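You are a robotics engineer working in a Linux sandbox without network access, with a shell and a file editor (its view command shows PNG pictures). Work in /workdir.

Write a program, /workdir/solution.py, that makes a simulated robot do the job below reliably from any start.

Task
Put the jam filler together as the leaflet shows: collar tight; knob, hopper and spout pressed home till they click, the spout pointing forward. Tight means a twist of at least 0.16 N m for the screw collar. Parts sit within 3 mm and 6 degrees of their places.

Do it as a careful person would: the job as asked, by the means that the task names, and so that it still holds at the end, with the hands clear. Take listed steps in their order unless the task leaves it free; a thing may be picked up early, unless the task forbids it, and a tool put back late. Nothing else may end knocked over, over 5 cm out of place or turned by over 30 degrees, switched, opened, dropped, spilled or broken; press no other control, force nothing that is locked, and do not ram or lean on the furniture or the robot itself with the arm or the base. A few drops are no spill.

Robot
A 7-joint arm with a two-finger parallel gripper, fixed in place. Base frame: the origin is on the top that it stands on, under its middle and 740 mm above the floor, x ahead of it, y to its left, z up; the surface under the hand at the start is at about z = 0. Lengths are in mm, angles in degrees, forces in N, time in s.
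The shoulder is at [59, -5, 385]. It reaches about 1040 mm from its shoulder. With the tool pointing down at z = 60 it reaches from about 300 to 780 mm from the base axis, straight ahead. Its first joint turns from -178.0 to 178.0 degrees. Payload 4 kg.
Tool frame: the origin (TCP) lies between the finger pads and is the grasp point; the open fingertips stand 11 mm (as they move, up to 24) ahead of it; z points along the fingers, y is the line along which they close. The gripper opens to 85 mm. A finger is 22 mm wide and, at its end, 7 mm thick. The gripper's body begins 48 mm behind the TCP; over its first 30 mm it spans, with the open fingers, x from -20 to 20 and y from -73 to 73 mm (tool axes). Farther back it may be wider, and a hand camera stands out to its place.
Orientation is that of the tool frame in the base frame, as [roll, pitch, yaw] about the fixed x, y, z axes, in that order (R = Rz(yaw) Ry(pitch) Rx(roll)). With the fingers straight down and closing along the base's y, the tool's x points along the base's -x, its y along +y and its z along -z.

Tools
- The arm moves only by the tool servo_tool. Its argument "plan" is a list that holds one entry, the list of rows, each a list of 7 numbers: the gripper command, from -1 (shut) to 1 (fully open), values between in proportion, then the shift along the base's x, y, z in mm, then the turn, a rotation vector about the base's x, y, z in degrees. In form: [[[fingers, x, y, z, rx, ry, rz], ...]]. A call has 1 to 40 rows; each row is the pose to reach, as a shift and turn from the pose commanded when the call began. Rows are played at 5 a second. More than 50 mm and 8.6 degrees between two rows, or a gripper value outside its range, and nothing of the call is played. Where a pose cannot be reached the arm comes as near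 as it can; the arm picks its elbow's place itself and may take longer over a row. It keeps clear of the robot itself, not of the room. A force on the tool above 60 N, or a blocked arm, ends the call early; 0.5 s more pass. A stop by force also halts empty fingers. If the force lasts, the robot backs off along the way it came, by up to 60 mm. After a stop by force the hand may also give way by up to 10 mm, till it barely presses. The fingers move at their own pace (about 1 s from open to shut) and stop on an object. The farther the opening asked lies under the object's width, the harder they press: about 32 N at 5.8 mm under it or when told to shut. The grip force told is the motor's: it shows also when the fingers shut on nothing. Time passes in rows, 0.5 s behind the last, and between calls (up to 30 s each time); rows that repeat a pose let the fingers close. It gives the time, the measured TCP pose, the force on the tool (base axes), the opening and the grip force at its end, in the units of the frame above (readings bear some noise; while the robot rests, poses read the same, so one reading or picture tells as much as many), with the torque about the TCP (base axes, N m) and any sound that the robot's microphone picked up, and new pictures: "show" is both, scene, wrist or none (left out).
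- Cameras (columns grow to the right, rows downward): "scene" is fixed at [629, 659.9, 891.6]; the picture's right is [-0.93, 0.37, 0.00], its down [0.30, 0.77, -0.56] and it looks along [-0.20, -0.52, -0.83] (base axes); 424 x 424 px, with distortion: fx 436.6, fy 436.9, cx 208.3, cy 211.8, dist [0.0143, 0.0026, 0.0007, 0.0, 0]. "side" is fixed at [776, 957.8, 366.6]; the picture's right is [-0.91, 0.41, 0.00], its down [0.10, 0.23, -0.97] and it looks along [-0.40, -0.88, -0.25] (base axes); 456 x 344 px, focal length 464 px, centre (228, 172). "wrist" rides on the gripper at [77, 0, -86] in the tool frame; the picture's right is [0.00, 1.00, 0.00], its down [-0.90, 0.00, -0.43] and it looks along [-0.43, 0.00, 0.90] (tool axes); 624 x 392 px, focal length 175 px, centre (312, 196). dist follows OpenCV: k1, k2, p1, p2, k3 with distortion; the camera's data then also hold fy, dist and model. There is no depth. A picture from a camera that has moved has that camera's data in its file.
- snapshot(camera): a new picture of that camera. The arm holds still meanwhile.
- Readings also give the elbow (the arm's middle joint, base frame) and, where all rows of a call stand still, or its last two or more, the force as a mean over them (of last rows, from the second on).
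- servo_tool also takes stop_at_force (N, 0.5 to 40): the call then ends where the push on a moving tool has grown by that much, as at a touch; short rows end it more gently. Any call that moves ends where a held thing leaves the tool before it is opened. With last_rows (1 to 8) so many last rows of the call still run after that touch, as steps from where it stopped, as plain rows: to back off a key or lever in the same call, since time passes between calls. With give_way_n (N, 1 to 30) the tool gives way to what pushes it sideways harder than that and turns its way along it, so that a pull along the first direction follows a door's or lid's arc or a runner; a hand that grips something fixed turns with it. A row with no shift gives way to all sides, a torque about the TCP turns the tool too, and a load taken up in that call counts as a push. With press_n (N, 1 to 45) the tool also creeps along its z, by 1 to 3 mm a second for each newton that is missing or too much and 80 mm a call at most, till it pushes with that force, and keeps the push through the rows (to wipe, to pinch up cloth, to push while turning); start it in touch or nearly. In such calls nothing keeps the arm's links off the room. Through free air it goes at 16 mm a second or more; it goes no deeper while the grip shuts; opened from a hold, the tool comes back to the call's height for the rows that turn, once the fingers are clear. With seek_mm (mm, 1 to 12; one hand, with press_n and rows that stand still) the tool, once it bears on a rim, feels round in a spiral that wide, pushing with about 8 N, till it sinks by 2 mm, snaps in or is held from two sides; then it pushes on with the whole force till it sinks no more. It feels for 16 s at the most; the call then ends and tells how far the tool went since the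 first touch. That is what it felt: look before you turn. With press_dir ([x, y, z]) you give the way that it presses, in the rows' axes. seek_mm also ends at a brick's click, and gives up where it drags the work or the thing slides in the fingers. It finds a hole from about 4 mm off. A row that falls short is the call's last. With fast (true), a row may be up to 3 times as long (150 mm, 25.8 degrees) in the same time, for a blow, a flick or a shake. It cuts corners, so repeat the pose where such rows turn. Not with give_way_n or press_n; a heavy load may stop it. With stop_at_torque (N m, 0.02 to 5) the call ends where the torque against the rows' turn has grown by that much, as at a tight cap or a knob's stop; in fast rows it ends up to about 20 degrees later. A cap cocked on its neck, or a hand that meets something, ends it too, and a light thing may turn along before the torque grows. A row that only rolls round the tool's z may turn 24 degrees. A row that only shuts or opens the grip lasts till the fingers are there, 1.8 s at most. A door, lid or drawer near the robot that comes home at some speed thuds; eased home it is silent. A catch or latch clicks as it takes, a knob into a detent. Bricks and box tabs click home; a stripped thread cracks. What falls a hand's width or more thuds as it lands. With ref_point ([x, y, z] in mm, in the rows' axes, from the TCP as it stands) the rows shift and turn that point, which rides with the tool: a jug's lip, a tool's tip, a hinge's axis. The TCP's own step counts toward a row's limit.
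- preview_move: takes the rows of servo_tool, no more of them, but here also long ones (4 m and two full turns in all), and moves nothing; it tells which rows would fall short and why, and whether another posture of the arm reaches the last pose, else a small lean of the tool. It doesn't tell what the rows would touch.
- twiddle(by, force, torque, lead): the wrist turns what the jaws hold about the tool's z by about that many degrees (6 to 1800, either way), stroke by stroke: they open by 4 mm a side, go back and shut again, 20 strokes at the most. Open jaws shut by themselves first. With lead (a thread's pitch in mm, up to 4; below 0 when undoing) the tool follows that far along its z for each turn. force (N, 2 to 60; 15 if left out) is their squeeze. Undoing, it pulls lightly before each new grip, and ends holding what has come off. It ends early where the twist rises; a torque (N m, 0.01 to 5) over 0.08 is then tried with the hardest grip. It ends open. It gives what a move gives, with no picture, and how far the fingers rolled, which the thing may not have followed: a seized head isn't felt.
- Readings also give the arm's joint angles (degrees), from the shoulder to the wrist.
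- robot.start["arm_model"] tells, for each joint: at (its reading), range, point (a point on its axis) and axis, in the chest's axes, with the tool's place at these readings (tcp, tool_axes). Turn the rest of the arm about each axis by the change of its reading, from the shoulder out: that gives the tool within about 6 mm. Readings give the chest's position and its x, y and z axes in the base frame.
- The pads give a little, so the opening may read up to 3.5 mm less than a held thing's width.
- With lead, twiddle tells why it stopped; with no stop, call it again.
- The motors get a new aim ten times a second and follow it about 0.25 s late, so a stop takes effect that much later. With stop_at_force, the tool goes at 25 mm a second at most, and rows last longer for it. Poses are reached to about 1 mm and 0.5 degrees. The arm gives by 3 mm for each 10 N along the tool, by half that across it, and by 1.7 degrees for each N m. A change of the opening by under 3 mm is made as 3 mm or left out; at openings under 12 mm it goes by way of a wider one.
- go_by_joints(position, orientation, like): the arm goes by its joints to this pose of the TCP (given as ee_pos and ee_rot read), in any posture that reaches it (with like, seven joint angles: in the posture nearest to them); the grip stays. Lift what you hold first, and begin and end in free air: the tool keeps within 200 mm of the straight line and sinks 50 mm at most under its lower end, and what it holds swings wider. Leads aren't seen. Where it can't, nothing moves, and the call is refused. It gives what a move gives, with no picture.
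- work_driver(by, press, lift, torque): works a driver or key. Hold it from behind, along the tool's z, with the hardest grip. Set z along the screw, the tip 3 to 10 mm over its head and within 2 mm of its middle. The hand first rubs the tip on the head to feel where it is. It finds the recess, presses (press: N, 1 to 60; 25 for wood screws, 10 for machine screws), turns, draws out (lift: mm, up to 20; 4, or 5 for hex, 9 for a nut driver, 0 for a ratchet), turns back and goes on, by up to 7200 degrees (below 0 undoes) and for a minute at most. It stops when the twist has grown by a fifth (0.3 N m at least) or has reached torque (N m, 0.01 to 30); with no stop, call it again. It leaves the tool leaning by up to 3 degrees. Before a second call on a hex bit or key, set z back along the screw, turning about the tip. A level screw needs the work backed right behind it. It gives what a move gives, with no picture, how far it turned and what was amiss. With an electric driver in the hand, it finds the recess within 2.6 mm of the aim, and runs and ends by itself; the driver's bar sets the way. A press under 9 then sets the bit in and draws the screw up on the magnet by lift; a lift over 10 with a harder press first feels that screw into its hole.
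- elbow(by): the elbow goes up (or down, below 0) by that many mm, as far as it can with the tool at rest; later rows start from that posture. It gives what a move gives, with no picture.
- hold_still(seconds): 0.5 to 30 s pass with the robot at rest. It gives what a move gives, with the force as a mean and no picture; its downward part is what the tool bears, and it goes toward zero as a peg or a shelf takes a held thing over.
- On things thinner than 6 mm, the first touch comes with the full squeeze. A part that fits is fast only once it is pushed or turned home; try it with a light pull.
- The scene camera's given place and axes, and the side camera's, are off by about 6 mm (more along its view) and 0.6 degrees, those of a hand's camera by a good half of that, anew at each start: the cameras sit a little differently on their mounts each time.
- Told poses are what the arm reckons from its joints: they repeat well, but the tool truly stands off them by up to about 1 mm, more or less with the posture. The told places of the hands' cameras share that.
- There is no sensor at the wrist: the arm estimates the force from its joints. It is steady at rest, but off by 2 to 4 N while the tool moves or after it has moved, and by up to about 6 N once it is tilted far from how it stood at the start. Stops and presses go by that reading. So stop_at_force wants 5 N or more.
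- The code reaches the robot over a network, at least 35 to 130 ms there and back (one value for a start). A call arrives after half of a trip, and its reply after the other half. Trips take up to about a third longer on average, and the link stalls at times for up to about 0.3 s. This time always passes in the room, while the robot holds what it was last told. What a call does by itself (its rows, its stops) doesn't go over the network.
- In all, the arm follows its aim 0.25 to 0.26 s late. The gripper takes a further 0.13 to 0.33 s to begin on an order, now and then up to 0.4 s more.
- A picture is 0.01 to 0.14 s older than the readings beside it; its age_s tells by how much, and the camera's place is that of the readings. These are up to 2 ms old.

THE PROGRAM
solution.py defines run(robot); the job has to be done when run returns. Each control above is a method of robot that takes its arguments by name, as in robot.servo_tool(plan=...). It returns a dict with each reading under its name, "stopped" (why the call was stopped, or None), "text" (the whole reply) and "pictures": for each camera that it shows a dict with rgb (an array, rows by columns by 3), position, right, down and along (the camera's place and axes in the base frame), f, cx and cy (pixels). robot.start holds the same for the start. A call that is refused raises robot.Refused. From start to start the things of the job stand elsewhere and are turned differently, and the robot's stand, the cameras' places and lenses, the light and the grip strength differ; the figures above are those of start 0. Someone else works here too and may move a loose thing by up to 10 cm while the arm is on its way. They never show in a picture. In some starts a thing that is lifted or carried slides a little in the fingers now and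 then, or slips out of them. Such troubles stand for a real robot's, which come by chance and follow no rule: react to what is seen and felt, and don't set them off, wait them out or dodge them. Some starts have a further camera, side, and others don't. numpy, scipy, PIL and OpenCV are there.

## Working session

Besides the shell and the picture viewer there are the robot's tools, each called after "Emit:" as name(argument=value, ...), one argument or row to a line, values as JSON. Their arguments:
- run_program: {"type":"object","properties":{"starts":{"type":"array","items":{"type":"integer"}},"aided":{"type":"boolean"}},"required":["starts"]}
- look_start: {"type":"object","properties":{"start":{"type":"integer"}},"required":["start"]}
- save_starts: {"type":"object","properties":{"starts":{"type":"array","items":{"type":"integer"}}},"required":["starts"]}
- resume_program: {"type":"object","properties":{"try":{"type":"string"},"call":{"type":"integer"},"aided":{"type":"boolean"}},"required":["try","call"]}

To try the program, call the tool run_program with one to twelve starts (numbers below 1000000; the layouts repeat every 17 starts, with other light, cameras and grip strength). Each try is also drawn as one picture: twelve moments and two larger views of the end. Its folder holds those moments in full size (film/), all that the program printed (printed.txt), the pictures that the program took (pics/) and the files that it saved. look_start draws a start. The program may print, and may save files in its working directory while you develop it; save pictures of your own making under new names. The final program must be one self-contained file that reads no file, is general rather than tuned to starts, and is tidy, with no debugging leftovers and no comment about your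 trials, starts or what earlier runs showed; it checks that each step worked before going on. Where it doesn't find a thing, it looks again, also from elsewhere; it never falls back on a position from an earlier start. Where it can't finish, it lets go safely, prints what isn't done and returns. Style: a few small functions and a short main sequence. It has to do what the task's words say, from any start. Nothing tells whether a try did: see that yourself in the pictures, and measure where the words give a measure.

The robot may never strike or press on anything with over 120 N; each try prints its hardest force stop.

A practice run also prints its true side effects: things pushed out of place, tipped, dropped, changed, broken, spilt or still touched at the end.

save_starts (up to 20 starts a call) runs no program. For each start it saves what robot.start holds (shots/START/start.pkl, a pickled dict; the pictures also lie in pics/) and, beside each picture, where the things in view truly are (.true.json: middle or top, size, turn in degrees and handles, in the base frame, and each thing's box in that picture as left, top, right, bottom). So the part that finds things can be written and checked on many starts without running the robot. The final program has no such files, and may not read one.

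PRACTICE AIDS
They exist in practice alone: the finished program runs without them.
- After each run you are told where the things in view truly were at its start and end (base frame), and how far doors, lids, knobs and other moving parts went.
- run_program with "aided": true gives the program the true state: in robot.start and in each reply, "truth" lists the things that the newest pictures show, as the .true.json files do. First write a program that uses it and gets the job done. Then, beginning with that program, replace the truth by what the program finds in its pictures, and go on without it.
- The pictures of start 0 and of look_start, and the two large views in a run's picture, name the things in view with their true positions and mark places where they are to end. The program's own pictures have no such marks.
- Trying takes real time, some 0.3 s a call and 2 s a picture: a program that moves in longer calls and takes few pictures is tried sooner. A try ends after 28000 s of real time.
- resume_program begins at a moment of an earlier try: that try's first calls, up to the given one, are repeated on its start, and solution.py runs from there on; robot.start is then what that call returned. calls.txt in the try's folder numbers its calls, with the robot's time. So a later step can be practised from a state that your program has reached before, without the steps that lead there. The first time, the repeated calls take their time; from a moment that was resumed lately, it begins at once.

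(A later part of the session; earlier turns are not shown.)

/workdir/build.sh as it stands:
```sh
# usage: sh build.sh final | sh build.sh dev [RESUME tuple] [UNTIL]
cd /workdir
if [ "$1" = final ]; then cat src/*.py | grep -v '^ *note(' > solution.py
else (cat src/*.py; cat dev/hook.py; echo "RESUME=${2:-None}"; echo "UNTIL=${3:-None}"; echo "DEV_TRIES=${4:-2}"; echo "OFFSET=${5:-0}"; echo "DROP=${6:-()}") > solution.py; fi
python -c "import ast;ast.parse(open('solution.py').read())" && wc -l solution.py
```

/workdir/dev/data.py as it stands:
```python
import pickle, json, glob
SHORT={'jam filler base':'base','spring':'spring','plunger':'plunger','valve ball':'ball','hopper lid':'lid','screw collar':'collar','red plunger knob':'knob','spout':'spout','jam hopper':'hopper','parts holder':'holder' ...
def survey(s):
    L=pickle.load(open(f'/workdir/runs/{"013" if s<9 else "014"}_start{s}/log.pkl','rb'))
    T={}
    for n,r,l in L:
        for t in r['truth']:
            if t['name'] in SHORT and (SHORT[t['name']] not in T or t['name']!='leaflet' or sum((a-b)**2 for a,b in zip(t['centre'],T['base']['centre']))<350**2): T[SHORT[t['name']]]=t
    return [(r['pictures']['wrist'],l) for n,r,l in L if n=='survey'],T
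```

```bash
cd /workdir && cat src/e_arm.py src/f_plan.py dev/hook.py dev/load.py
```

```text
# ---------------------------------------------------------------- the arm

class Trouble(Exception):
    """A step didn't go as it should."""


class Lost(Trouble):
    """A part slipped out of the fingers."""


def hand_axes(heading, tilt=0):
    """Fingers down and the camera toward heading, then tilted about the line along which they close."""
    return turn(heading * Z) @ np.diag([1.0, -1, -1]) @ turn(tilt * Y)


def joints(tools):
    """For each tool pose, the stretch from the shoulder to the wrist and the angles of the elbow and the wrist's joints."""
    x, y, z = (tools[:, :3, 3] - HAND * tools[:, :3, 2] - SHOULDER).T
    stretch = np.sqrt(x * x + y * y + z * z)
    elbow = np.arccos(np.clip((stretch ** 2 - UPPER_ARM ** 2 - FOREARM ** 2) / (2 * UPPER_ARM * FOREARM), -1, 1))
    slope = np.arctan2(np.hypot(x, y), z) - np.arctan2(FOREARM * np.sin(elbow), UPPER_ARM + FOREARM * np.cos(elbow)) + elbow
    wrist = Rotation.from_euler("ZY", np.c_[np.arctan2(y, x), slope]).inv().as_matrix() @ tools[:, :3, :3]
    return stretch, *np.degrees([elbow, np.arctan2(wrist[:, 1, 2], wrist[:, 0, 2]), np.arccos(np.clip(wrist[:, 2, 2], -1, 1)),
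                                 np.arctan2(wrist[:, 2, 1], -wrist[:, 2, 0])])


def posture(tools):
    """For each tool pose, the wrist's roll and about how many degrees the joints stay from their limits."""
    stretch, elbow, swivel, bend, roll = joints(tools)
    back, straight = 180 * (abs(swivel) > 100), np.clip(1 - bend / 25, 0, 1)
    swivel = wrap(swivel + back)
    roll = wrap(180 + back - roll - swivel * straight)
    return roll, np.min([(REACH - 3 - stretch) / 2, 142 - elbow, 112 - bend, 100 - abs(swivel) + 200 * straight, 140 - abs(roll)], 0)


def polar(tool, roll):
    """A tool pose as radius, azimuth, height, twist and tilt, the twist on the turn that the wrist's roll is on."""
    offset, lean = tool[:3, 3] - SHOULDER, np.cross(-Z, tool[:3, 2])
    heading = bearing(turn(-unit(lean) * angle_between(-Z, tool[:3, 2])) @ tool[:3, 0])
    twist = roll + wrap(heading - bearing(offset) - roll)
    return np.r_[np.hypot(*offset[:2]), bearing(offset), tool[2, 3], twist, rotation_vector(hand_axes(heading).T @ tool[:3, :3])]


def from_polar(c):
    """The tool pose, drawn in and set upright as far as the arm's joints need."""
    out = turn(c[1] * Z) @ X
    tools = np.tile(pose(SHOULDER * X + c[0] * out + c[2] * Z), (41, 1, 1))
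    tools[:, :3, :3] = hand_axes(c[1] + c[3]) @ turn(np.outer(np.linspace(1, 0, 41), c[4:]))
    wrists = tools[:, :3, 3] - HAND * tools[:, :3, 2] - SHOULDER
    spare = np.sqrt(np.maximum(REACH ** 2 - (wrists ** 2).sum(1) + (wrists @ out) ** 2, 0)) - wrists @ out
    tools[:, :3, 3] += np.outer(np.minimum(spare, 0), out)
    _, elbow, _, bend, _ = joints(tools)
    return tools[np.maximum(np.maximum(elbow - 143, bend - 114), 0).argmin()]


def sweep(a, b):
    """Tool poses from one polar pose to another, about a row's length apart."""
    d = b - a
    length = np.linalg.norm([d[0], np.radians(d[1]) * max(a[0], b[0]), d[2]])
    count = int(max(length / 40, (abs(d[1] + d[3]) + np.linalg.norm(d[4:])) / 8)) + 1
    return [from_polar(c) for c in np.linspace(a, b, count + 1)[1:]]


def between(a, b, step, angle):
    """Poses on the straight way from one pose to another."""
    shift, swing = b[:3, 3] - a[:3, 3], rotation_vector(b[:3, :3] @ a[:3, :3].T)
    count = int(max(np.linalg.norm(shift) / step, np.linalg.norm(swing) / angle)) + 1
    return [pose(a[:3, 3] + share * shift, turn(share * swing) @ a[:3, :3]) for share in np.linspace(0, 1, count + 1)[1:]]


class Arm:
    """The robot's arm, with the last readings, its camera's correction and what it holds."""

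    def __init__(self, robot):
        self.robot, self.opening, self.fix = robot, 85, np.zeros(6)
        self.held, self.hold, self.taken_from, self.clicked = None, None, None, False
        self.note(robot.start)

    def note(self, reply):
        self.reply, self.gap, self.roll = reply, reply["finger_gap"], reply["joint angles"][6]
        self.tool = pose(reply["ee_pos"], Rotation.from_euler("xyz", reply["ee_rot"], degrees=True).as_matrix())
        self.clicked |= any(line.startswith("heard") and ("snap" in line or "click" in line) for line in reply["text"].split("\n"))
        return reply

    def follow(self, tools, **options):
        """Plays tool poses as rows. Returns why they were stopped, if they were."""
        start, fingers = self.tool, self.opening / 42.5 - 1
        tools = [tool for a, b in pairwise([start, *tools]) for tool in between(a, b, 45, 8.2)]
        for first in range(0, len(tools), 40):
            rows = [[fingers, *(t[:3, 3] - start[:3, 3]), *rotation_vector(t[:3, :3] @ start[:3, :3].T)] for t in tools[first:first + 40]]
            self.note(self.robot.servo_tool(plan=[np.round(rows, 3).tolist()], **options))
            if self.held and (self.gap < 2.5 or "left the tool" in (self.reply["stopped"] or "")):
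                lost, self.held = self.held, None
                raise Lost(f"the {lost} left the fingers")
            if self.reply["stopped"]:
                return self.reply["stopped"]
            start = tools[first:first + 40][-1]

    def line(self, goal, step=15, **options):
        return self.follow(between(self.tool, goal, step, 6) + [goal], **options)

    def settle(self, goal):
        """Works off what the joints' friction leaves of a move."""
        for _ in range(3):
            if np.abs(goal - self.tool)[:3, 3].max() > 0.25 or np.abs(goal - self.tool)[:3, :3].max() > 0.004:
                self.line(goal)

    def grip(self, opening):
        self.opening = float(np.clip(opening, 0, 85))
        self.follow([self.tool] * 2)

    def look(self):
        return View(self.robot.snapshot(camera="wrist")["pictures"]["wrist"], self.tool, self.gap, self.fix)

    def points(self):
        """Points on the hand and on what it holds, in the tool frame."""
        load = [to_world(self.hold, SHAPES[self.held].skin)] if self.held else []
        return np.concatenate(finger_links(self.gap) + [HAND_BODY] + load)

    def travel(self, goal, scene):
        """Goes to a pose by way of the lowest height at which the way across is clear."""
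        a, b, ways = polar(self.tool, self.roll), polar(goal, posture(goal[None])[0][0]), []
        for height in np.arange(max(a[2], b[2]), max(a[2], b[2], 400) + 1, 20):
            up, over = (np.r_[c[:2], height, c[3:]] for c in (a, b))
            across = np.array([from_polar(up)] + sweep(up, (up + over) / 2) + sweep((up + over) / 2, over))
            points = batch(across, self.points())
            ways.append((min(scene.clearance(points, [self.held]).min(), points[..., 2].min() - 15, 25), -height, up, over))
            if ways[-1][0] == 25:
                break
        _, _, up, over = max(ways, key=lambda way: way[:2])
        stopped = self.follow(sweep(a, up) + sweep(up, over) + sweep(over, b) + [from_polar(b)] * 2)
        if stopped or np.linalg.norm((self.tool - from_polar(b))[:3, 3]) > 8:
            raise Trouble(f"the arm didn't get there ({stopped or 'out of reach'})")


# ---------------------------------------------------------------- choosing poses

Grasp = namedtuple("Grasp", "tool width cost")  # the tool's pose is in the part's frame
Plan = namedtuple("Plan", "cost grasp goal")

# Where a part is pinched, the best first: the height on its axis, its width there, how far the fingertips
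# reach past that point, and how far beside the pads' middle it lies. The hopper's 5 mm are its wall.
PINCHES = {
    "spring": [(30, 22.7, 7, 0), (28, 22.7, 2, 0), (18, 22.7, 6, 0)],
    "plunger": [(72, 10, 11, 0), (48, 10, 5, 0), (48, 10, 4, 6), (6, 25.6, 6, 0), (45, 10, 0, 0)],
    "collar": [(11, 48.8, 7, 0), (11, 48.8, 3, 0), (8.5, 48.8, 4, 6), (9, 48.8, 0, 0)],
    "knob": [(20, 38, 6, 0), (20, 38, 2, 0), (20, 38, 4, 6), (5, 20, 4, 6)],
    "ball": [(9, 18, 6.5, 0), (9, 18, 4, 0), (9, 18, 2, 0)],
    "hopper": [(88, 5, 10, 0), (95, 5, 3, 7), (10, 32, 7, 0)],
    "lid": [(29, 23.7, 12, 0), (29, 23.7, 7, 0), (29, 23.7, 2, 0)],
    "spout": [(25, 23, 6, 0), (23, 23, 1, 0), (21, 23, -0.5, 0), (23, 23, -1, 0), (25, 23, -1, 0)],
}
OPEN_BY, RELEASE_BY = 14, 8


def pinches(point, closing, width, depth, cost, aside=0, count=24):
    """Grasps from all round that close along one line on a point."""
    approaches = turn(np.outer(np.arange(count) * 360 / count, closing)) @ (Z if abs(closing[2]) < 0.5 else X)
    return [Grasp(pose(point, np.c_[np.cross(y, z), y, z]) @ pose((x, 0, depth - fingertip(width))), width, cost)
            for z in approaches for y in (closing, -closing) for x in {aside, -aside}]


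@cache
def grasps(name):
    """The ways to hold a part. The spout is held by its hexagon or, only to be moved, lengthwise or by its nozzle."""
    found = []
    for rank, (height, width, depth, aside) in enumerate(PINCHES[name]):
        for spin in np.arange(0, 180, 6 if name == "spout" else 15):
            closing = turn(spin * Z) @ Y
            if name == "spout":
                across = round(width * np.cos(np.radians((spin + 30) % 60 - 30)))
                found += pinches(height * Z, closing, across, depth, 0.5 * rank, aside, 48)
            else:
                for offset in (-43, 43) if width == 5 else (0,):
                    found += pinches(height * Z + offset * closing, closing, width, depth, 0.5 * rank, aside)
    for rank, depth in enumerate((4, 2, 0) if name == "spout" else ()):
        found += pinches(np.array([0, -4, 29]), Z, 58, depth + 3, 2 + rank / 2)
        found += pinches(np.array([0, -24, 54]), Z, 8, depth, 3 + rank / 2)
    return found


def strain(scene, tools, width, opening, name):
    """How awkward each tool pose is for a grip of a width that opens so far; infinite where it can't be had."""
    cost, slack = np.full(len(tools), np.inf), posture(tools)[1]
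    fingers = np.concatenate(finger_links(opening) + finger_links(width)[::5])
    possible = (slack > 0) & (tools[:, 2, 2] < -0.55) & ((tools[:, 2, :3] @ fingers.T).min(1) + tools[:, 2, 3] > 1.2)
    if possible.any():
        near = scene.clearance(batch(tools[possible], fingers), [name], 20).min(1) - 1
        far = scene.clearance(batch(tools[possible], HAND_BODY), [name]).min(1) - 3
        cost[possible] = (15 / (slack[possible] + 3) + 4 * np.hypot(*tools[possible, :2, 2].T)
                          + 6 / np.maximum(near, 1e-6) + 30 / np.maximum(far, 1e-6))
    return np.where(cost < 60, cost, np.inf)


def picks(scene, name, frame):
    """The grasps by which a part can be taken where it lies, each with its cost, the easiest first."""
    found = []
    for width in {grasp.width for grasp in grasps(name)}:
        some = [grasp for grasp in grasps(name) if grasp.width == width]
        costs = strain(scene, frame @ np.array([grasp.tool for grasp in some]), width, width + OPEN_BY, name)
        hand = np.concatenate(finger_links(width + OPEN_BY) + finger_links(width + 7)[::5] + [HAND_BODY])
        found += [(cost + grasp.cost, grasp) for cost, grasp in zip(costs, some)
                  if cost < np.inf and SHAPES[name].distance(to_world(grasp.tool, hand)).min() > 1.5]
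    return sorted(found, key=lambda item: item[0])


def best_plan(scene, name, frame, goals, goal_costs):
    """The easiest grasp that takes a part from a frame to one of the goal frames, or None."""
    plans, tried = [], set()
    for cost, grasp in picks(scene, name, frame):
        kind = tuple(grasp.tool[2].round(2)) if SHAPES[name].round else len(tried)
        if kind not in tried and len(tried) < 60 and (goals[:, 2, :3] @ grasp.tool[:3, 2]).min() < -0.55:
            tried.add(kind)
            costs = cost + goal_costs + strain(scene, goals @ grasp.tool, grasp.width, grasp.width + RELEASE_BY, name)
            plans.append(Plan(costs.min(), grasp, goals[costs.argmin()]))
    return min((plan for plan in plans if plan.cost < np.inf), key=lambda plan: plan.cost, default=None)


def viewpoint(scene, arm, point, slant, earlier):
    """A tool pose from which the hand camera has a clear sight of a point, at a slant and unlike the earlier views."""
    azimuth, tools, costs = bearing(point - SHOULDER), [], []
    sights = turn([[0, 0, 0], [0, -22, 0], [45, -12, 0], [-45, -12, 0]]) @ Z
    for distance, lean, tilt, twist, aside in product((200, 250, 320), (-20, 0, 18, 36), (0, 18), range(-120, 121, 30), sights):
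        axes = turn(turn(azimuth * Z) @ Y * -lean) @ hand_axes(azimuth + twist, tilt)
        sight = axes @ aside
        tools.append(pose(point - distance * sight - axes @ CAMERA, axes))
        apart = min([angle_between(sight, point - view.eye) for view in earlier] + [45])
        costs.append(distance / 50 + (abs(angle_between(sight, -Z) - slant) - apart) / 6 + abs(twist - arm.roll) / 100)
    tools = np.array(tools)
    rays = np.linspace(point, batch(tools, CAMERA[None])[:, 0], 16, axis=1)[:, 3:]
    blocked = np.maximum(25 - scene.clearance(rays).min(1), 0)
    fingers = batch(tools, np.concatenate(finger_links(arm.gap))[::4])
    room = np.minimum(scene.clearance(fingers).min(1), fingers[..., 2].min(1) - 15)
    costs = costs + strain(scene, tools, arm.gap, arm.gap, None) + blocked / 6 + np.where(room < 25, np.inf, 0)
    if costs.min() == np.inf:
        raise Trouble("there is no room to look from")
    return tools[costs.argmin()]


# ======================= development hooks (not part of the final file)
import pickle as _pk, time as _time, traceback as _tb
_SHORT={'jam filler base':'base','spring':'spring','plunger':'plunger','valve ball':'ball','hopper lid':'lid','screw collar':'collar','red plunger knob':'knob','spout':'spout','jam hopper':'hopper','parts holder':'holder'}
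_S=dict(truth={},log=[],calls=0,t0=_time.time(),arm=None,scene=None,looks=0)
def note(kind,name,frame,value,before=None,text=''):
    sk=SHAPES[name].skin; w=to_world(frame,sk); c=to_world(frame,(sk.min(0)+sk.max(0))/2); t=_S['truth'].get(name); e=''
    if t is not None and kind in('survey','close','wider','refit','held','hover','seated'):
        e=f"err {(c-t['centre']).round(1)} tilt {angle_between(frame[:3,2],Z):.0f}/{t['tilt']}"+(f" yaw {wrap(bearing(frame[:3,0])-t['yaw']):.1f}" if name in('base','spout') else '')
    elif kind in('survey','close','wider','refit','held','hover','seated'): e=f"at {c.round(1)} tilt {angle_between(frame[:3,2],Z):.0f}"
    if before is not None: e+=f" d {(c-to_world(before,(sk.min(0)+sk.max(0))/2)).round(1)}"
    print(f"{_S['calls']:3d} {_time.time()-_S['t0']:3.0f}s {kind} {name} {value:.2f} {e} {text}".replace('\n',' | '),flush=True)
    a,sc=_S['arm'],_S['scene']
    _S['log'].append(('note',dict(kind=kind,name=name,frame=frame,value=value,before=before,call=_S['calls'],frames=dict(sc.frames),fitted=list(sc.fitted),held=a.held,hold=a.hold,fix=a.fix,truth=dict(_S['truth']))))
class _Robot:
    def __init__(s,r): s.r=r; s.start=r.start; s.Refused=r.Refused
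    def __getattr__(s,k):
        def f(**kw):
            r=getattr(s.r,k)(**kw); _S['calls']+=1
            for t in r.get('truth') or []:
                if t['name'] in _SHORT: _S['truth'][_SHORT[t['name']]]=t
            a=_S['arm']
            if k=='snapshot': _S['log'].append(('look',dict(picture=r['pictures'][kw['camera']],tool=a.tool,gap=a.gap,call=_S['calls'],truth=dict(_S['truth']))))
            else:
                _S['log'].append(('move',dict(call=_S['calls'],reply={x:y for x,y in r.items() if x not in('truth','pictures')},kw={x:y for x,y in kw.items() if x!='plan'},truth=dict(_S['truth']))))
                h=[l for l in r['text'].split('\n') if l.startswith('heard')]
                if h or (r['stopped'] and 'as was asked' not in r['stopped'] and k!='twiddle'): print(f"{_S['calls']:3d}      *",h,r['stopped'],r['ee_pos'],r['finger_gap'],flush=True)
            return r
        return f
_Arm,_Scene,_run,_persist=Arm,Scene,run,persist
class Arm(_Arm):
    def __init__(s,r): _S['arm']=s; super().__init__(r)
class Scene(_Scene):
    def __init__(s): _S['scene']=s; super().__init__()
_aim=aim; _rng=np.random.default_rng(); _once=set()
def aim(arm,scene,name):
    if name in DROP and ('drop',name) not in _once:
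        _once.add(('drop',name)); goal=moved(seat_tool(arm,scene,name),(SEATS[name].mouth-SEATS[name].free+55)*Z); u=_rng.uniform(.1,.6)
        a,b=polar(arm.tool,arm.roll),polar(goal,posture(goal[None])[0][0]); c=a+(b-a)*u; c[2]=max(b[2],a[2])
        arm.travel(from_polar(c),scene); arm.held=None; arm.grip(arm.gap+12); arm.note(arm.robot.hold_still(seconds=2)); print('DROPPED',name,'from',(arm.tool@arm.hold)[:3,3].round())
        raise Lost('dropped on purpose')
    tool=_aim(arm,scene,name)
    if OFFSET and name not in _once:
        _once.add(name); d=turn(_rng.uniform(0,360)*Z)@X*OFFSET; print('   0 offset',d.round(1)); return moved(tool,d)
    return tool
def _state():
    a,sc=_S['arm'],_S['scene']
    return dict(call=_S['calls'],fix=a.fix,opening=a.opening,clicked=a.clicked,frames=dict(sc.frames),fitted=list(sc.fitted),others=[(s.blocks,f) for s,f in sc.others[3:]],clutter=sc.clutter.data,truth=dict(_S['truth']))
def persist(step,arm,scene,name):
    print(f"--- {_S['calls']} {step.__name__} {name}",flush=True)
    if step is install: _S['log'].append(('state',dict(step=(step.__name__,name),**_state())))
    return _persist(step,arm,scene,name)
def _restore(arm,scene,log,st):
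    arm.fix,arm.opening,arm.clicked=st['fix'],st['opening'],st['clicked']; scene.frames,scene.fitted=dict(st['frames']),set(st['fitted'])
    scene.others=STAND+[(Shape('grey',(0,0,0),blocks=b),f) for b,f in st['others']]; scene.clutter=cKDTree(st['clutter']); _S['calls']=st['call']; _S['truth']=dict(st['truth'])
    scene.views=[View(d['picture'],d['tool'],d['gap'],arm.fix) for k,d in log if k=='look'][:7]
def run(robot):
    global TRIES
    TRIES=min(TRIES,DEV_TRIES)
    if RESUME:
        log=_pk.load(open(f'/workdir/runs/{RESUME[0]}/log.pkl','rb')); st=[d for k,d in log if k=='state' and d['call']==RESUME[1]][0]
        _S['log']=[e for e in log if e[1]['call']<=RESUME[1] and not (e[0]=='state' and e[1]['call']==RESUME[1])]
        del STEPS[:[n for s,n in STEPS].index(st['step'][1])]
        STEPS.insert(0,(lambda arm,scene,name:_restore(arm,scene,log,st),'base'))
    if UNTIL: STEPS[:]=[(s,n) for s,n in STEPS if n=='base' or n in UNTIL]
    import sys,io
    out=sys.stdout; sys.stdout=f=open('trace.txt','w')
    try: _run(_Robot(robot))
    except Exception: print(_tb.format_exc())
    finally:
        _pk.dump(_S['log'],open('log.pkl','wb')); f.close(); sys.stdout=out
        print(''.join(l[:150].rstrip()+'\n' for l in open('trace.txt') if not l.strip()[:1].isdigit() and not l.startswith('---'))[-700:])
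import sys,glob,pickle,time
sys.path.insert(0,'/workdir/dev')
from data import *
from u import montage
for f in sorted(glob.glob('/workdir/src/*.py')): exec(compile(open(f).read(),f,'exec'))
def toolof(l): return pose(l['ee_pos'],Rotation.from_euler('xyz',l['ee_rot'],degrees=True).as_matrix())
def draw(view,items,c,half=60,n=300):
    import u
    p=dict(rgb=view.rgb,position=view.eye,right=view.axes[:,0],down=view.axes[:,1],along=view.axes[:,2],f=view.focal[0],cx=view.middle[0]+.5,cy=view.middle[1]+.5)
    v=u.virt(p,c,half,n); im=v['rgb'].copy()
    for k,(sh,T) in enumerate(items):
        P,_=sh.outline(to_local(T,view.eye))
        for q in u.proj(v,to_world(T,P)): cv2.circle(im,(int(q[0]*8),int(q[1]*8)),6,[(0,255,0),(255,0,255),(255,255,0)][k%3],-1,cv2.LINE_AA,3)
    return im
_NOTES=[]
def note(*a,**k): pass
def runlog(r): return pickle.load(open(glob.glob(f'/workdir/runs/{r}*/log.pkl')[0],'rb'))
def looks(L): return [d for k,d in L if k=='look']
def notes(L,*kinds): return [d for k,d in L if k=='note' and (not kinds or d['kind'] in kinds)]
def viewof(d,fix): return View(d['picture'],d['tool'],d['gap'],fix)
def mid(n,F):
    sk=SHAPES[n].skin; return to_world(F,(sk.min(0)+sk.max(0))/2)
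np.set_printoptions(precision=2,suppress=True,linewidth=170)
def goodfix(r):
    import os
    f=glob.glob(f'/workdir/runs/{r}*/')[0]+'fix.npy'
    if not os.path.exists(f): np.save(f,calibrate(feature_matches([viewof(d,np.zeros(6)) for d in looks(runlog(r))[:11]])))
    return np.load(f)
def logscene(L,n):
    st=[d for k,d in L if k=='state']; sc=Scene(); sc.frames=dict(n['frames']); sc.fitted=set(n['fitted'])
    if st: sc.others=STAND+[(Shape('grey',(0,0,0),blocks=b),F) for b,F in st[0]['others']]; sc.clutter=cKDTree(st[0]['clutter'])
    return sc
```

```bash
cd /workdir && sh build.sh dev None None 3
```

```text
1504 solution.py
```

Emit:
run_program(
  starts=[0,5,7,9],
  aided=true,
)

```text
start 0: the program ran to its end; ended at 687 s after 311 calls; force stops 0; side effects: none; picture: runs/023_start0/film.png
truly, at the start (base frame, mm): jam filler base middle [541.0, 83.0, 53.0], turned -134.0 degrees; spring middle [343.0, -83.0, 18.0], turned 155.0 degrees; plunger middle [571.0, -39.0, 42.0], turned -93.0 degrees; valve ball middle [359.0, 173.0, 9.0], turned 83.0 degrees; hopper lid middle [444.0, 287.0, 17.0], turned 15.0 degrees; screw collar middle [409.0, -177.0, 9.0], turned 79.0 degrees; red plunger knob middle [351.0, 31.0, 14.0], turned -23.0 degrees; spout middle [642.0, 298.0, 7.0], turned 30.0 degrees; jam hopper middle [730.0, 144.0, 60.0], turned 57.0 degrees; parts holder middle [642.0, 209.0, 13.0], turned -137.0 degrees
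truly, at the end (base frame, mm): jam filler base middle [541.0, 83.0, 53.0], turned -134.0 degrees; spring middle [524.0, 66.0, 63.0], turned 168.0 degrees; plunger middle [524.0, 65.0, 123.0], turned -88.0 degrees; valve ball middle [359.0, 173.0, 9.0], turned 83.0 degrees; hopper lid middle [444.0, 287.0, 17.0], turned 15.0 degrees; screw collar middle [524.0, 65.0, 102.0], turned 80.0 degrees; red plunger knob middle [524.0, 65.0, 167.0], turned -21.0 degrees; spout middle [471.0, 50.0, 74.0], turned -136.0 degrees; jam hopper middle [730.0, 144.0, 60.0], turned 57.0 degrees; parts holder middle [642.0, 209.0, 13.0], turned -137.0 degrees; gingerbread chimney middle [318.0, -149.0, 20.0], turned -135.0 degrees; leaflet middle [698.0, -130.0, 133.0], turned -137.0 degrees; gingerbread roof middle [211.0, -93.0, 10.0], turned -135.0 degrees; gingerbread wall middle [231.0, -224.0, 40.0], turned -135.0 degrees; gingerbread wall middle [261.0, -254.0, 40.0], turned -135.0 degrees; door gable middle [291.0, -284.0, 62.0], turned -135.0 degrees
spring: the spring isn't where it was
spout: the fingers closed to 0.0 mm on the spout
spout: the fingers closed to 0.0 mm on the spout
spout: the spout doesn't point forward
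Not done: install spout, install ball, install hopper, install lid

start 5: the program ran to its end; ended at 855 s after 418 calls; force stops 0; side effects: none; picture: runs/023_start5/film.png
truly, at the start (base frame, mm): jam filler base middle [548.0, 106.0, 53.0], turned 44.0 degrees; spring middle [479.0, -49.0, 18.0], turned 23.0 degrees; plunger middle [392.0, 49.0, 42.0], turned 44.0 degrees; valve ball middle [545.0, 347.0, 9.0], turned -167.0 degrees; hopper lid middle [440.0, 273.0, 17.0], turned 112.0 degrees; screw collar middle [565.0, -49.0, 9.0], turned 122.0 degrees; red plunger knob middle [411.0, -144.0, 14.0], turned -27.0 degrees; spout middle [676.0, 44.0, 7.0], turned 44.0 degrees; jam hopper middle [761.0, 176.0, 60.0], turned 34.0 degrees; gingerbread roof middle [247.0, -57.0, 10.0], turned -135.0 degrees
truly, at the end (base frame, mm): jam filler base middle [548.0, 106.0, 53.0], turned 44.0 degrees; plunger middle [566.0, 124.0, 123.0], turned 39.0 degrees; hopper lid middle [509.0, 68.0, 155.0], turned 108.0 degrees; screw collar middle [566.0, 124.0, 102.0], turned 107.0 degrees; red plunger knob middle [566.0, 124.0, 167.0], turned -27.0 degrees; spout middle [618.0, 137.0, 74.0], turned 42.0 degrees; jam hopper middle [509.0, 68.0, 95.0], turned 36.0 degrees; gingerbread chimney middle [354.0, -113.0, 20.0], turned -135.0 degrees; leaflet middle [720.0, -105.0, 133.0], turned -135.0 degrees; door gable middle [326.0, -248.0, 62.0], turned -135.0 degrees; gingerbread roof middle [247.0, -57.0, 10.0], turned -135.0 degrees; gingerbread wall middle [267.0, -189.0, 40.0], turned -135.0 degrees; gingerbread wall middle [296.0, -219.0, 40.0], turned -135.0 degrees; window gable middle [356.0, -278.0, 62.0], turned -135.0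 degrees; biscuit rack middle [311.0, -233.0, 10.0], turned -135.0 degrees; parts holder middle [719.0, 238.0, 13.0], turned -146.0 degrees
plunger: the plunger left the fingers
collar: the collar isn't where it was
The jam filler is put together.

start 7: the program ran to its end; ended at 889 s after 469 calls; force stops 0; side effects: filler hopper on the floor; picture: runs/023_start7/film.png
truly, at the start (base frame, mm): jam filler base middle [265.0, -650.0, 53.0], turned 140.0 degrees; spring middle [317.0, -556.0, 18.0], turned -67.0 degrees; plunger middle [145.0, -674.0, 42.0], turned -42.0 degrees; valve ball middle [263.0, -466.0, 9.0], turned -48.0 degrees; hopper lid middle [492.0, -501.0, 17.0], turned -146.0 degrees; screw collar middle [30.0, -565.0, 9.0], turned 136.0 degrees; red plunger knob middle [433.0, -604.0, 14.0], turned 144.0 degrees; spout middle [347.0, -433.0, 7.0], turned -46.0 degrees; jam hopper middle [394.0, -814.0, 50.0], turned 100.0 degrees; window gable middle [-136.0, -426.0, 62.0], turned 135.0 degrees; door gable middle [-107.0, -397.0, 62.0], turned 135.0 degrees; gingerbread wall middle [-77.0, -367.0, 40.0], turned 135.0 degrees; gingerbread wall middle [-47.0, -337.0, 40.0], turned 135.0 degrees; biscuit rack middle [-92.0, -382.0, 10.0], turned 135.0 degrees; gingerbread chimney middle [28.0, -424.0, 20.0], turned 135.0 degrees; leaflet middle [-402.0, -353.0, 133.0], turned 135.0 degrees
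truly, at the end (base frame, mm): jam filler base middle [265.0, -650.0, 53.0], turned 140.0 degrees; spring middle [247.0, -634.0, 63.0], turned -54.0 degrees; plunger middle [246.0, -633.0, 123.0], turned -42.0 degrees; valve ball middle [307.0, -685.0, 35.0], turned 2.0 degrees; hopper lid middle [492.0, -501.0, 17.0], turned -146.0 degrees; screw collar middle [246.0, -634.0, 102.0], turned 131.0 degrees; red plunger knob middle [246.0, -633.0, 167.0], turned 149.0 degrees; spout middle [227.0, -582.0, 74.0], turned 141.0 degrees; jam hopper middle [296.0, -757.0, -702.0], turned -86.0 degrees; parts holder middle [382.0, -756.0, 13.0], turned 135.0 degrees; leaflet middle [37.0, -791.0, 133.0], turned 135.0 degrees
spout: the spout doesn't go in
hopper: the base isn't in sight
hopper: the base isn't in sight
hopper: the base isn't in sight
Not done: install hopper, install lid

start 9: the program ran to its end; ended at 798 s after 385 calls; force stops 0; side effects: none; picture: runs/023_start9/film.png
truly, at the start (base frame, mm): jam filler base middle [586.0, -377.0, 53.0], turned 165.0 degrees; spring middle [372.0, -447.0, 18.0], turned 97.0 degrees; plunger middle [425.0, -189.0, 42.0], turned -94.0 degrees; valve ball middle [535.0, -257.0, 9.0], turned 176.0 degrees; hopper lid middle [652.0, -159.0, 17.0], turned -84.0 degrees; screw collar middle [535.0, -146.0, 9.0], turned -47.0 degrees; red plunger knob middle [395.0, -249.0, 14.0], turned -35.0 degrees; spout middle [738.0, -147.0, 8.0], turned -152.0 degrees; jam hopper middle [796.0, -269.0, 60.0], turned -77.0 degrees; gingerbread chimney middle [270.0, -330.0, 20.0], turned 180.0 degrees; gingerbread wall middle [155.0, -322.0, 40.0], turned 180.0 degrees; door gable middle [155.0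, -406.0, 62.0], turned 180.0 degrees; gingerbread wall middle [155.0, -364.0, 40.0], turned 180.0 degrees; window gable middle [155.0, -448.0, 62.0], turned 180.0 degrees; gingerbread roof middle [234.0, -215.0, 10.0], turned 180.0 degrees; biscuit rack middle [155.0, -385.0, 10.0], turned 180.0 degrees
truly, at the end (base frame, mm): jam filler base middle [586.0, -377.0, 53.0], turned 165.0 degrees; spring middle [563.0, -370.0, 63.0], turned 81.0 degrees; plunger middle [562.0, -371.0, 123.0], turned -90.0 degrees; valve ball middle [639.0, -391.0, 35.0], turned 168.0 degrees; hopper lid middle [652.0, -159.0, 17.0], turned -84.0 degrees; screw collar middle [562.0, -371.0, 102.0], turned -47.0 degrees; red plunger knob middle [562.0, -371.0, 167.0], turned -36.0 degrees; spout middle [523.0, -334.0, 74.0], turned 164.0 degrees; jam hopper middle [794.0, -261.0, 60.0], turned -88.0 degrees; parts holder middle [774.0, -252.0, 13.0], turned -169.0 degrees
spout: the fingers closed to 0.0 mm on the spout
spout: the spout didn't click
hopper: the base isn't in sight
hopper: the base isn't in sight
hopper: the base isn't in sight
Not done: install hopper, install lid
```

```bash
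cd /workdir; for s in 0 7; do echo == $s; sed -n '/install spout/,$p' runs/023_start$s/trace.txt | cut -c1-200; done
```

```text
== 0
--- 179 install spout
185 604s close spout 0.18 err [ 2.3  2.7 -0.1] tilt 82/81 yaw -1.7 
185 619s aside spout 18.01  width 23 rank 1.0 z 0.2
188 643s hover spout 0.31 err [ 2.3  3.2 -0.1] tilt 82/81 yaw -1.4 d [0.  0.5 0. ] 
194      * [] stopped in row 2: the held thing left the tool; the commanded pose is now the measured one [623.0, 317.5, 44.1] 0.0
spout: the fingers closed to 0.0 mm on the spout
202 671s close spout 0.12 err [2.2 2.7 0.7] tilt 91/90 yaw -7.7 
202 686s aside spout 18.24  width 23 rank 1.0 z 0.2
205 705s hover spout 0.26 err [2.1 1.7 0.7] tilt 91/90 yaw -9.4 d [-0.1 -1.   0. ] 
spout: the fingers closed to 0.0 mm on the spout
219 733s close spout 0.13 err [1.1 0.6 0.9] tilt 89/90 yaw 7.4 
219 734s plan spout 20.59  tilt 45 width 23 rank 1.0
222 745s hover spout 0.28 err [1.9 0.9 0.9] tilt 89/90 yaw 8.9 d [ 0.7  0.3 -0. ] 
230 768s held spout 0.24 err [-0.3 -0.9 -0.7] tilt 0/2 yaw -1.5 d [0.2 0.  0.5] 22.7
230 768s refit base 0.39 err [ 0.6  0.6 -0.4] tilt 0/0 yaw 0.2 
232 772s held spout 0.23 err [-0.7 -0.3 -0.8] tilt 0/2 yaw -1.9 d [0.  0.1 0.1] 22.7
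232 772s refit base 0.33 err [ 0.5  0.5 -0.5] tilt 0/0 yaw 0.2 
237 780s lower spout -3.92  False [-0.3 -1.2] [-3.1, -2.1, 2.8]
243 798s refit base 0.39 err [ 0.6  0.6 -0.5] tilt 0/0 yaw 0.2 
243 799s seated spout 0.34 err [ 0.   0.9 -0.8] tilt 3/4 yaw 0.8 d [-1.2  0.6  0.2] paint 0.66
243 799s turn spout 16.66  5 of 5
246 807s refit base 0.37 err [ 0.6  0.8 -0.6] tilt 0/0 yaw 0.2 
258 834s refit base 0.38 err [ 0.5  0.8 -0.6] tilt 0/0 yaw 0.1 
258 834s seated spout 0.34 err [-0.6  1.  -1. ] tilt 3/4 yaw 0.2 d [-1.5  0.4  0.2] paint 0.60
258 834s turn spout -2.96  2 of 2
261 840s refit base 0.29 err [ 0.6  1.1 -0.6] tilt 0/0 yaw 0.1 
275 862s refit base 0.42 err [ 0.6  1.2 -0.5] tilt 0/0 yaw 0.2 
275 862s seated spout 0.32 err [ 0.4  1.9 -2.5] tilt 4/4 yaw -0.5 d [-1.6 -0.1 -1.5] paint 0.54
275 862s turn spout -2.70  2 of 2
278 868s refit base 0.29 err [ 0.6  1.3 -0.5] tilt 0/0 yaw 0.2 
291 893s refit base 0.42 err [ 0.7  1.3 -0.4] tilt 0/0 yaw 0.2 
291 894s seated spout 0.32 err [ 1.   2.  -1.8] tilt 4/4 yaw -0.4 d [-1.1 -0.  -0.9] paint 0.54
291 894s turn spout -2.56  2 of 2
294 899s refit base 0.28 err [ 0.6  1.4 -0.4] tilt 0/0 yaw 0.2 
309 927s refit base 0.42 err [ 0.6  1.4 -0.4] tilt 0/0 yaw 0.2 
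309 927s seated spout 0.32 err [ 0.9  2.3 -2.6] tilt 4/4 yaw -0.9 d [-1.2  0.2 -1.6] paint 0.63
spout: the spout doesn't point forward
Not done: install spout, install ball, install hopper, install lid
== 7
--- 170 install spout
176 598s close spout 0.21 err [-1.  -0.7 -2.1] tilt 89/90 yaw 7.2 
176 600s plan spout 12.00  tilt 53 width 23 rank 2.0
179 609s hover spout 0.38 err [ 1.2  0.7 -2.1] tilt 89/90 yaw 8.9 d [2.2 1.4 0. ] 
189 631s held spout 0.33 err [-3.6  3.   3. ] tilt 0/6 yaw 0.6 d [ 5.4 -6.7 -1.7] 19.9
189 631s refit base 0.24 err [-1.3 -0.3 -0.3] tilt 0/0 yaw -0.6 
189 632s wider base 0.24 err [-1.3 -0.3 -0.3] tilt 0/0 yaw -0.6 
191 636s held spout 0.29 err [-2.6  3.7  4. ] tilt 0/6 yaw 0.6 d [-0. -0. -0.] 19.9
191 637s refit base 0.33 err [-1.  -0.2 -0.3] tilt 0/0 yaw -0.6 
195 643s lower spout 13.02  True [-0.3  0. ] [1.8, -1.4, -2.0]
200 651s lower spout 13.02  True [-0.6  0.4] [-0.1, -1.4, -1.2]
205 659s lower spout 12.92  True [-0.4  0.5] [0.3, -1.2, -1.3]
210 667s lower spout 13.32  True [-0.1  0. ] [1.1, 1.8, -1.3]
215 675s lower spout 13.02  True [-0.2 -0.3] [-0.3, 0.0, -2.5]
220 684s lower spout 13.12  True [-0.3 -0.4] [1.0, -0.7, -0.9]
225 693s lower spout 13.22  True [-0.5 -0.6] [0.8, -0.2, -0.4]
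228 699s held spout 0.31 err [-3.   3.2  3.1] tilt 0/6 yaw 1.2 d [ 0.1 -0.2  0.1] 19.9
228 700s refit base 0.25 err [-0.7 -0.1 -0.3] tilt 0/0 yaw -0.6 
228 700s wider base 0.25 err [-0.7 -0.1 -0.3] tilt 0/0 yaw -0.6 
230 705s held spout 0.30 err [-2.3  3.7  3.4] tilt 0/6 yaw 0.4 d [-0.2  0.1 -0.1] 19.9
230 706s refit base 0.33 err [-0.8 -0.4 -0.3] tilt 0/0 yaw -0.6 
235 714s lower spout 13.22  True [-0.3 -0.2] [1.1, -0.4, 0.3]
240 722s lower spout 13.82  True [ 0.1 -0. ] [2.8, -1.4, -0.8]
245 729s lower spout 12.72  True [0.3 0.1] [1.8, 0.0, -1.7]
250 737s lower spout 13.52  True [ 0.1 -0.6] [1.6, 0.0, -0.9]
255 744s lower spout 12.32  True [0.8 0.6] [-0.1, -1.1, -1.6]
260 751s lower spout 13.42  True [ 0.3 -0.6] [1.4, -1.6, -0.3]
263 756s lower spout 12.92  True [-0.5  0.2] [1.7, -1.3, -2.1]
268 764s lower spout 13.42  True [-0.2  0.5] [1.7, -0.7, -2.3]
273 771s lower spout 12.32  True [-0.9  0.5] [0.5, 0.4, -2.1]
278 778s lower spout 13.42  True [-0.5 -0.9] [1.9, -0.4, -2.1]
283 785s lower spout 13.22  True [-0.1  0.2] [0.2, -2.1, -1.0]
287 790s lower spout 13.22  True [ 0.  -0.3] [-1.3, 0.4, -1.5]
292 799s lower spout 13.32  True [-1.2  0.4] [0.0, 1.5, -1.6]
spout: the spout doesn't go in
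295      * ['heard: thud'] stopped in row 4: the held thing left the tool; the commanded pose is now the measured one [198.4, -585.7, 233.5] 0.0
303 826s close spout 0.00 err [174.7 130.    1.7] tilt 85/90 yaw -150.5 
303 833s wider spout 0.17 err [-2.  -0.7  0.8] tilt 90/90 yaw 2.6 
309 857s close spout 0.18 err [-2.9 -1.   1.9] tilt 92/90 yaw -10.0 
309 858s plan spout 12.55  tilt 53 width 21 rank 2.0
312 866s hover spout 0.26 err [-3.1 -3.3  1.9] tilt 92/90 yaw -7.2 d [-0.3 -2.4  0. ] 
322 891s held spout 0.22 err [ 3.6 -6.1 -2.5] tilt 0/3 yaw -17.8 d [ 5.5 -7.5  0.6] 20.3
322 891s refit base 0.41 err [-0.8 -0.3 -0.3] tilt 0/0 yaw -0.6 
324 894s held spout 0.30 err [ 5.5 -4.8 -2.8] tilt 0/3 yaw -17.9 d [ 0.1 -0.2 -0. ] 20.3
324 895s refit base 0.33 err [-1.  -0.5 -0.3] tilt 0/0 yaw -0.6 
329 905s lower spout 9.83  True [0.6 0. ] [-1.1, -2.2, -2.4]
334 916s lower spout -4.17  False [-0.2  0.1] [1.5, -4.0, 0.8]
340 931s refit base 0.42 err [-1.  -0.3 -0.3] tilt 0/0 yaw -0.6 
340 932s seated spout 0.32 err [-2.4  0.2 -1.7] tilt 4/4 yaw 1.1 d [-0.2  1.1 -0.9] paint 0.64
340 932s turn spout 14.70  4 of 4
343 937s refit base 0.33 err [-1.  -0.5 -0.2] tilt 0/0 yaw -0.6 
356 961s refit base 0.42 err [-1.  -0.6 -0.3] tilt 0/0 yaw -0.6 
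356 961s seated spout 0.30 err [-1.3 -0.4 -3.2] tilt 2/4 yaw 2.1 d [ 1.   0.8 -2.4] paint 0.50
359 968s refit base 0.42 err [-1.5 -0.6 -0.3] tilt 0/0 yaw -0.6 
365      * ['heard: snap'] None [209.3, -604.5, 121.2] 0.0
365 980s push spout 24.00  True [-1.9, 5.2, 24.3]
370 992s refit base 0.40 err [-1.6 -0.5 -0.3] tilt 0/0 yaw -0.6 
370 992s seated spout 0.30 err [-2.6 -0.1 -0.7] tilt 3/0 yaw 0.4 d [-0.7 -0.   0.1] paint 0.53
--- 370 install ball
374 1001s close ball 0.49 err [-1.5 -0.4  0. ] tilt 0/0 
374 1001s plan ball 8.48  tilt 15 width 18 rank 1.0
377 1006s hover ball 0.53 err [-1.4 -0.8  0. ] tilt 0/0 d [ 0.  -0.4  0. ] 
387 1021s held ball 0.55 err [-1.1 -0.9 -0.2] tilt 0/1 d [-0.2 -0.3  0.1] 18.1
387 1022s refit base 0.42 err [-1.7 -0.9 -0.2] tilt 0/0 yaw -0.6 
389 1025s held ball 0.44 err [-1.7 -1.1 -0.3] tilt 0/1 d [-0.4 -0.2  0.2] 18.1
389 1025s refit base 0.38 err [-1.8 -0.8 -0.2] tilt 0/0 yaw -0.6 
393 1030s lower ball -5.51  False [-0.1  0.1] [-0.2, 0.4, -0.1]
397 1038s refit base 0.50 err [-1.3 -0.7 -0.1] tilt 0/0 yaw -0.5 
397 1038s seated ball 0.49 err [-1.7 -0.1  0.4] tilt 0/5 d [-1.   2.   0.1] paint 0.91
--- 397 install hopper
401 1045s close hopper 0.42 err [-1.3 -0.6  0. ] tilt 0/0 
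401 1045s plan hopper 9.05  tilt 45 width 5 rank 0.5
404 1049s hover hopper 0.52 err [-1.1 -0.2  0. ] tilt 0/0 d [0.2 0.3 0. ] 
414 1060s held hopper 0.40 err [-1.1 -1.3 -0.7] tilt 0/1 d [-0.4  0.7 -0.5] 4.0
414 1060s refit base 0.01 err [-1.2 -0.7 -0.2] tilt 0/0 yaw -0.5 
414 1061s wider base 0.01 err [-1.2 -0.7 -0.2] tilt 0/0 yaw -0.5 
hopper: the base isn't in sight
425 1079s close hopper 0.44 err [-1.6 -0.6  0. ] tilt 0/0 
425 1079s plan hopper 9.62  tilt 45 width 5 rank 0.5
428 1083s hover hopper 0.49 err [-1.2 -0.6  0. ] tilt 0/0 d [ 0.4 -0.   0. ] 
438 1095s held hopper 0.45 err [-2.2  0.3  0.3] tilt 0/3 d [-0.2 -0.3  0.3] 4.4
438 1096s refit base 0.14 err [-1.6 -0.9 -0.1] tilt 0/0 yaw -0.5 
438 1097s wider base 0.14 err [-1.6 -0.9 -0.1] tilt 0/0 yaw -0.5 
hopper: the base isn't in sight
449 1116s close hopper 0.41 err [-1.8 -1.   0. ] tilt 0/0 
449 1116s plan hopper 9.05  tilt 45 width 5 rank 0.5
452 1120s hover hopper 0.52 err [-1.4 -0.9  0. ] tilt 0/0 d [0.4 0.2 0. ] 
462 1137s held hopper 0.43 err [-0.1 -3.2 -1.4] tilt 3/1 d [-0.   0.4 -2.5] 3.6
462 1137s refit base 0.00 err [-1.3 -0.8 -0.1] tilt 0/0 yaw -0.5 
462 1138s wider base 0.00 err [-1.3 -0.8 -0.1] tilt 0/0 yaw -0.5 
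hopper: the base isn't in sight
467      * ['heard: thud, thud'] None [412.9, -766.0, 152.5] 12.0
Not done: install hopper, install lid
```

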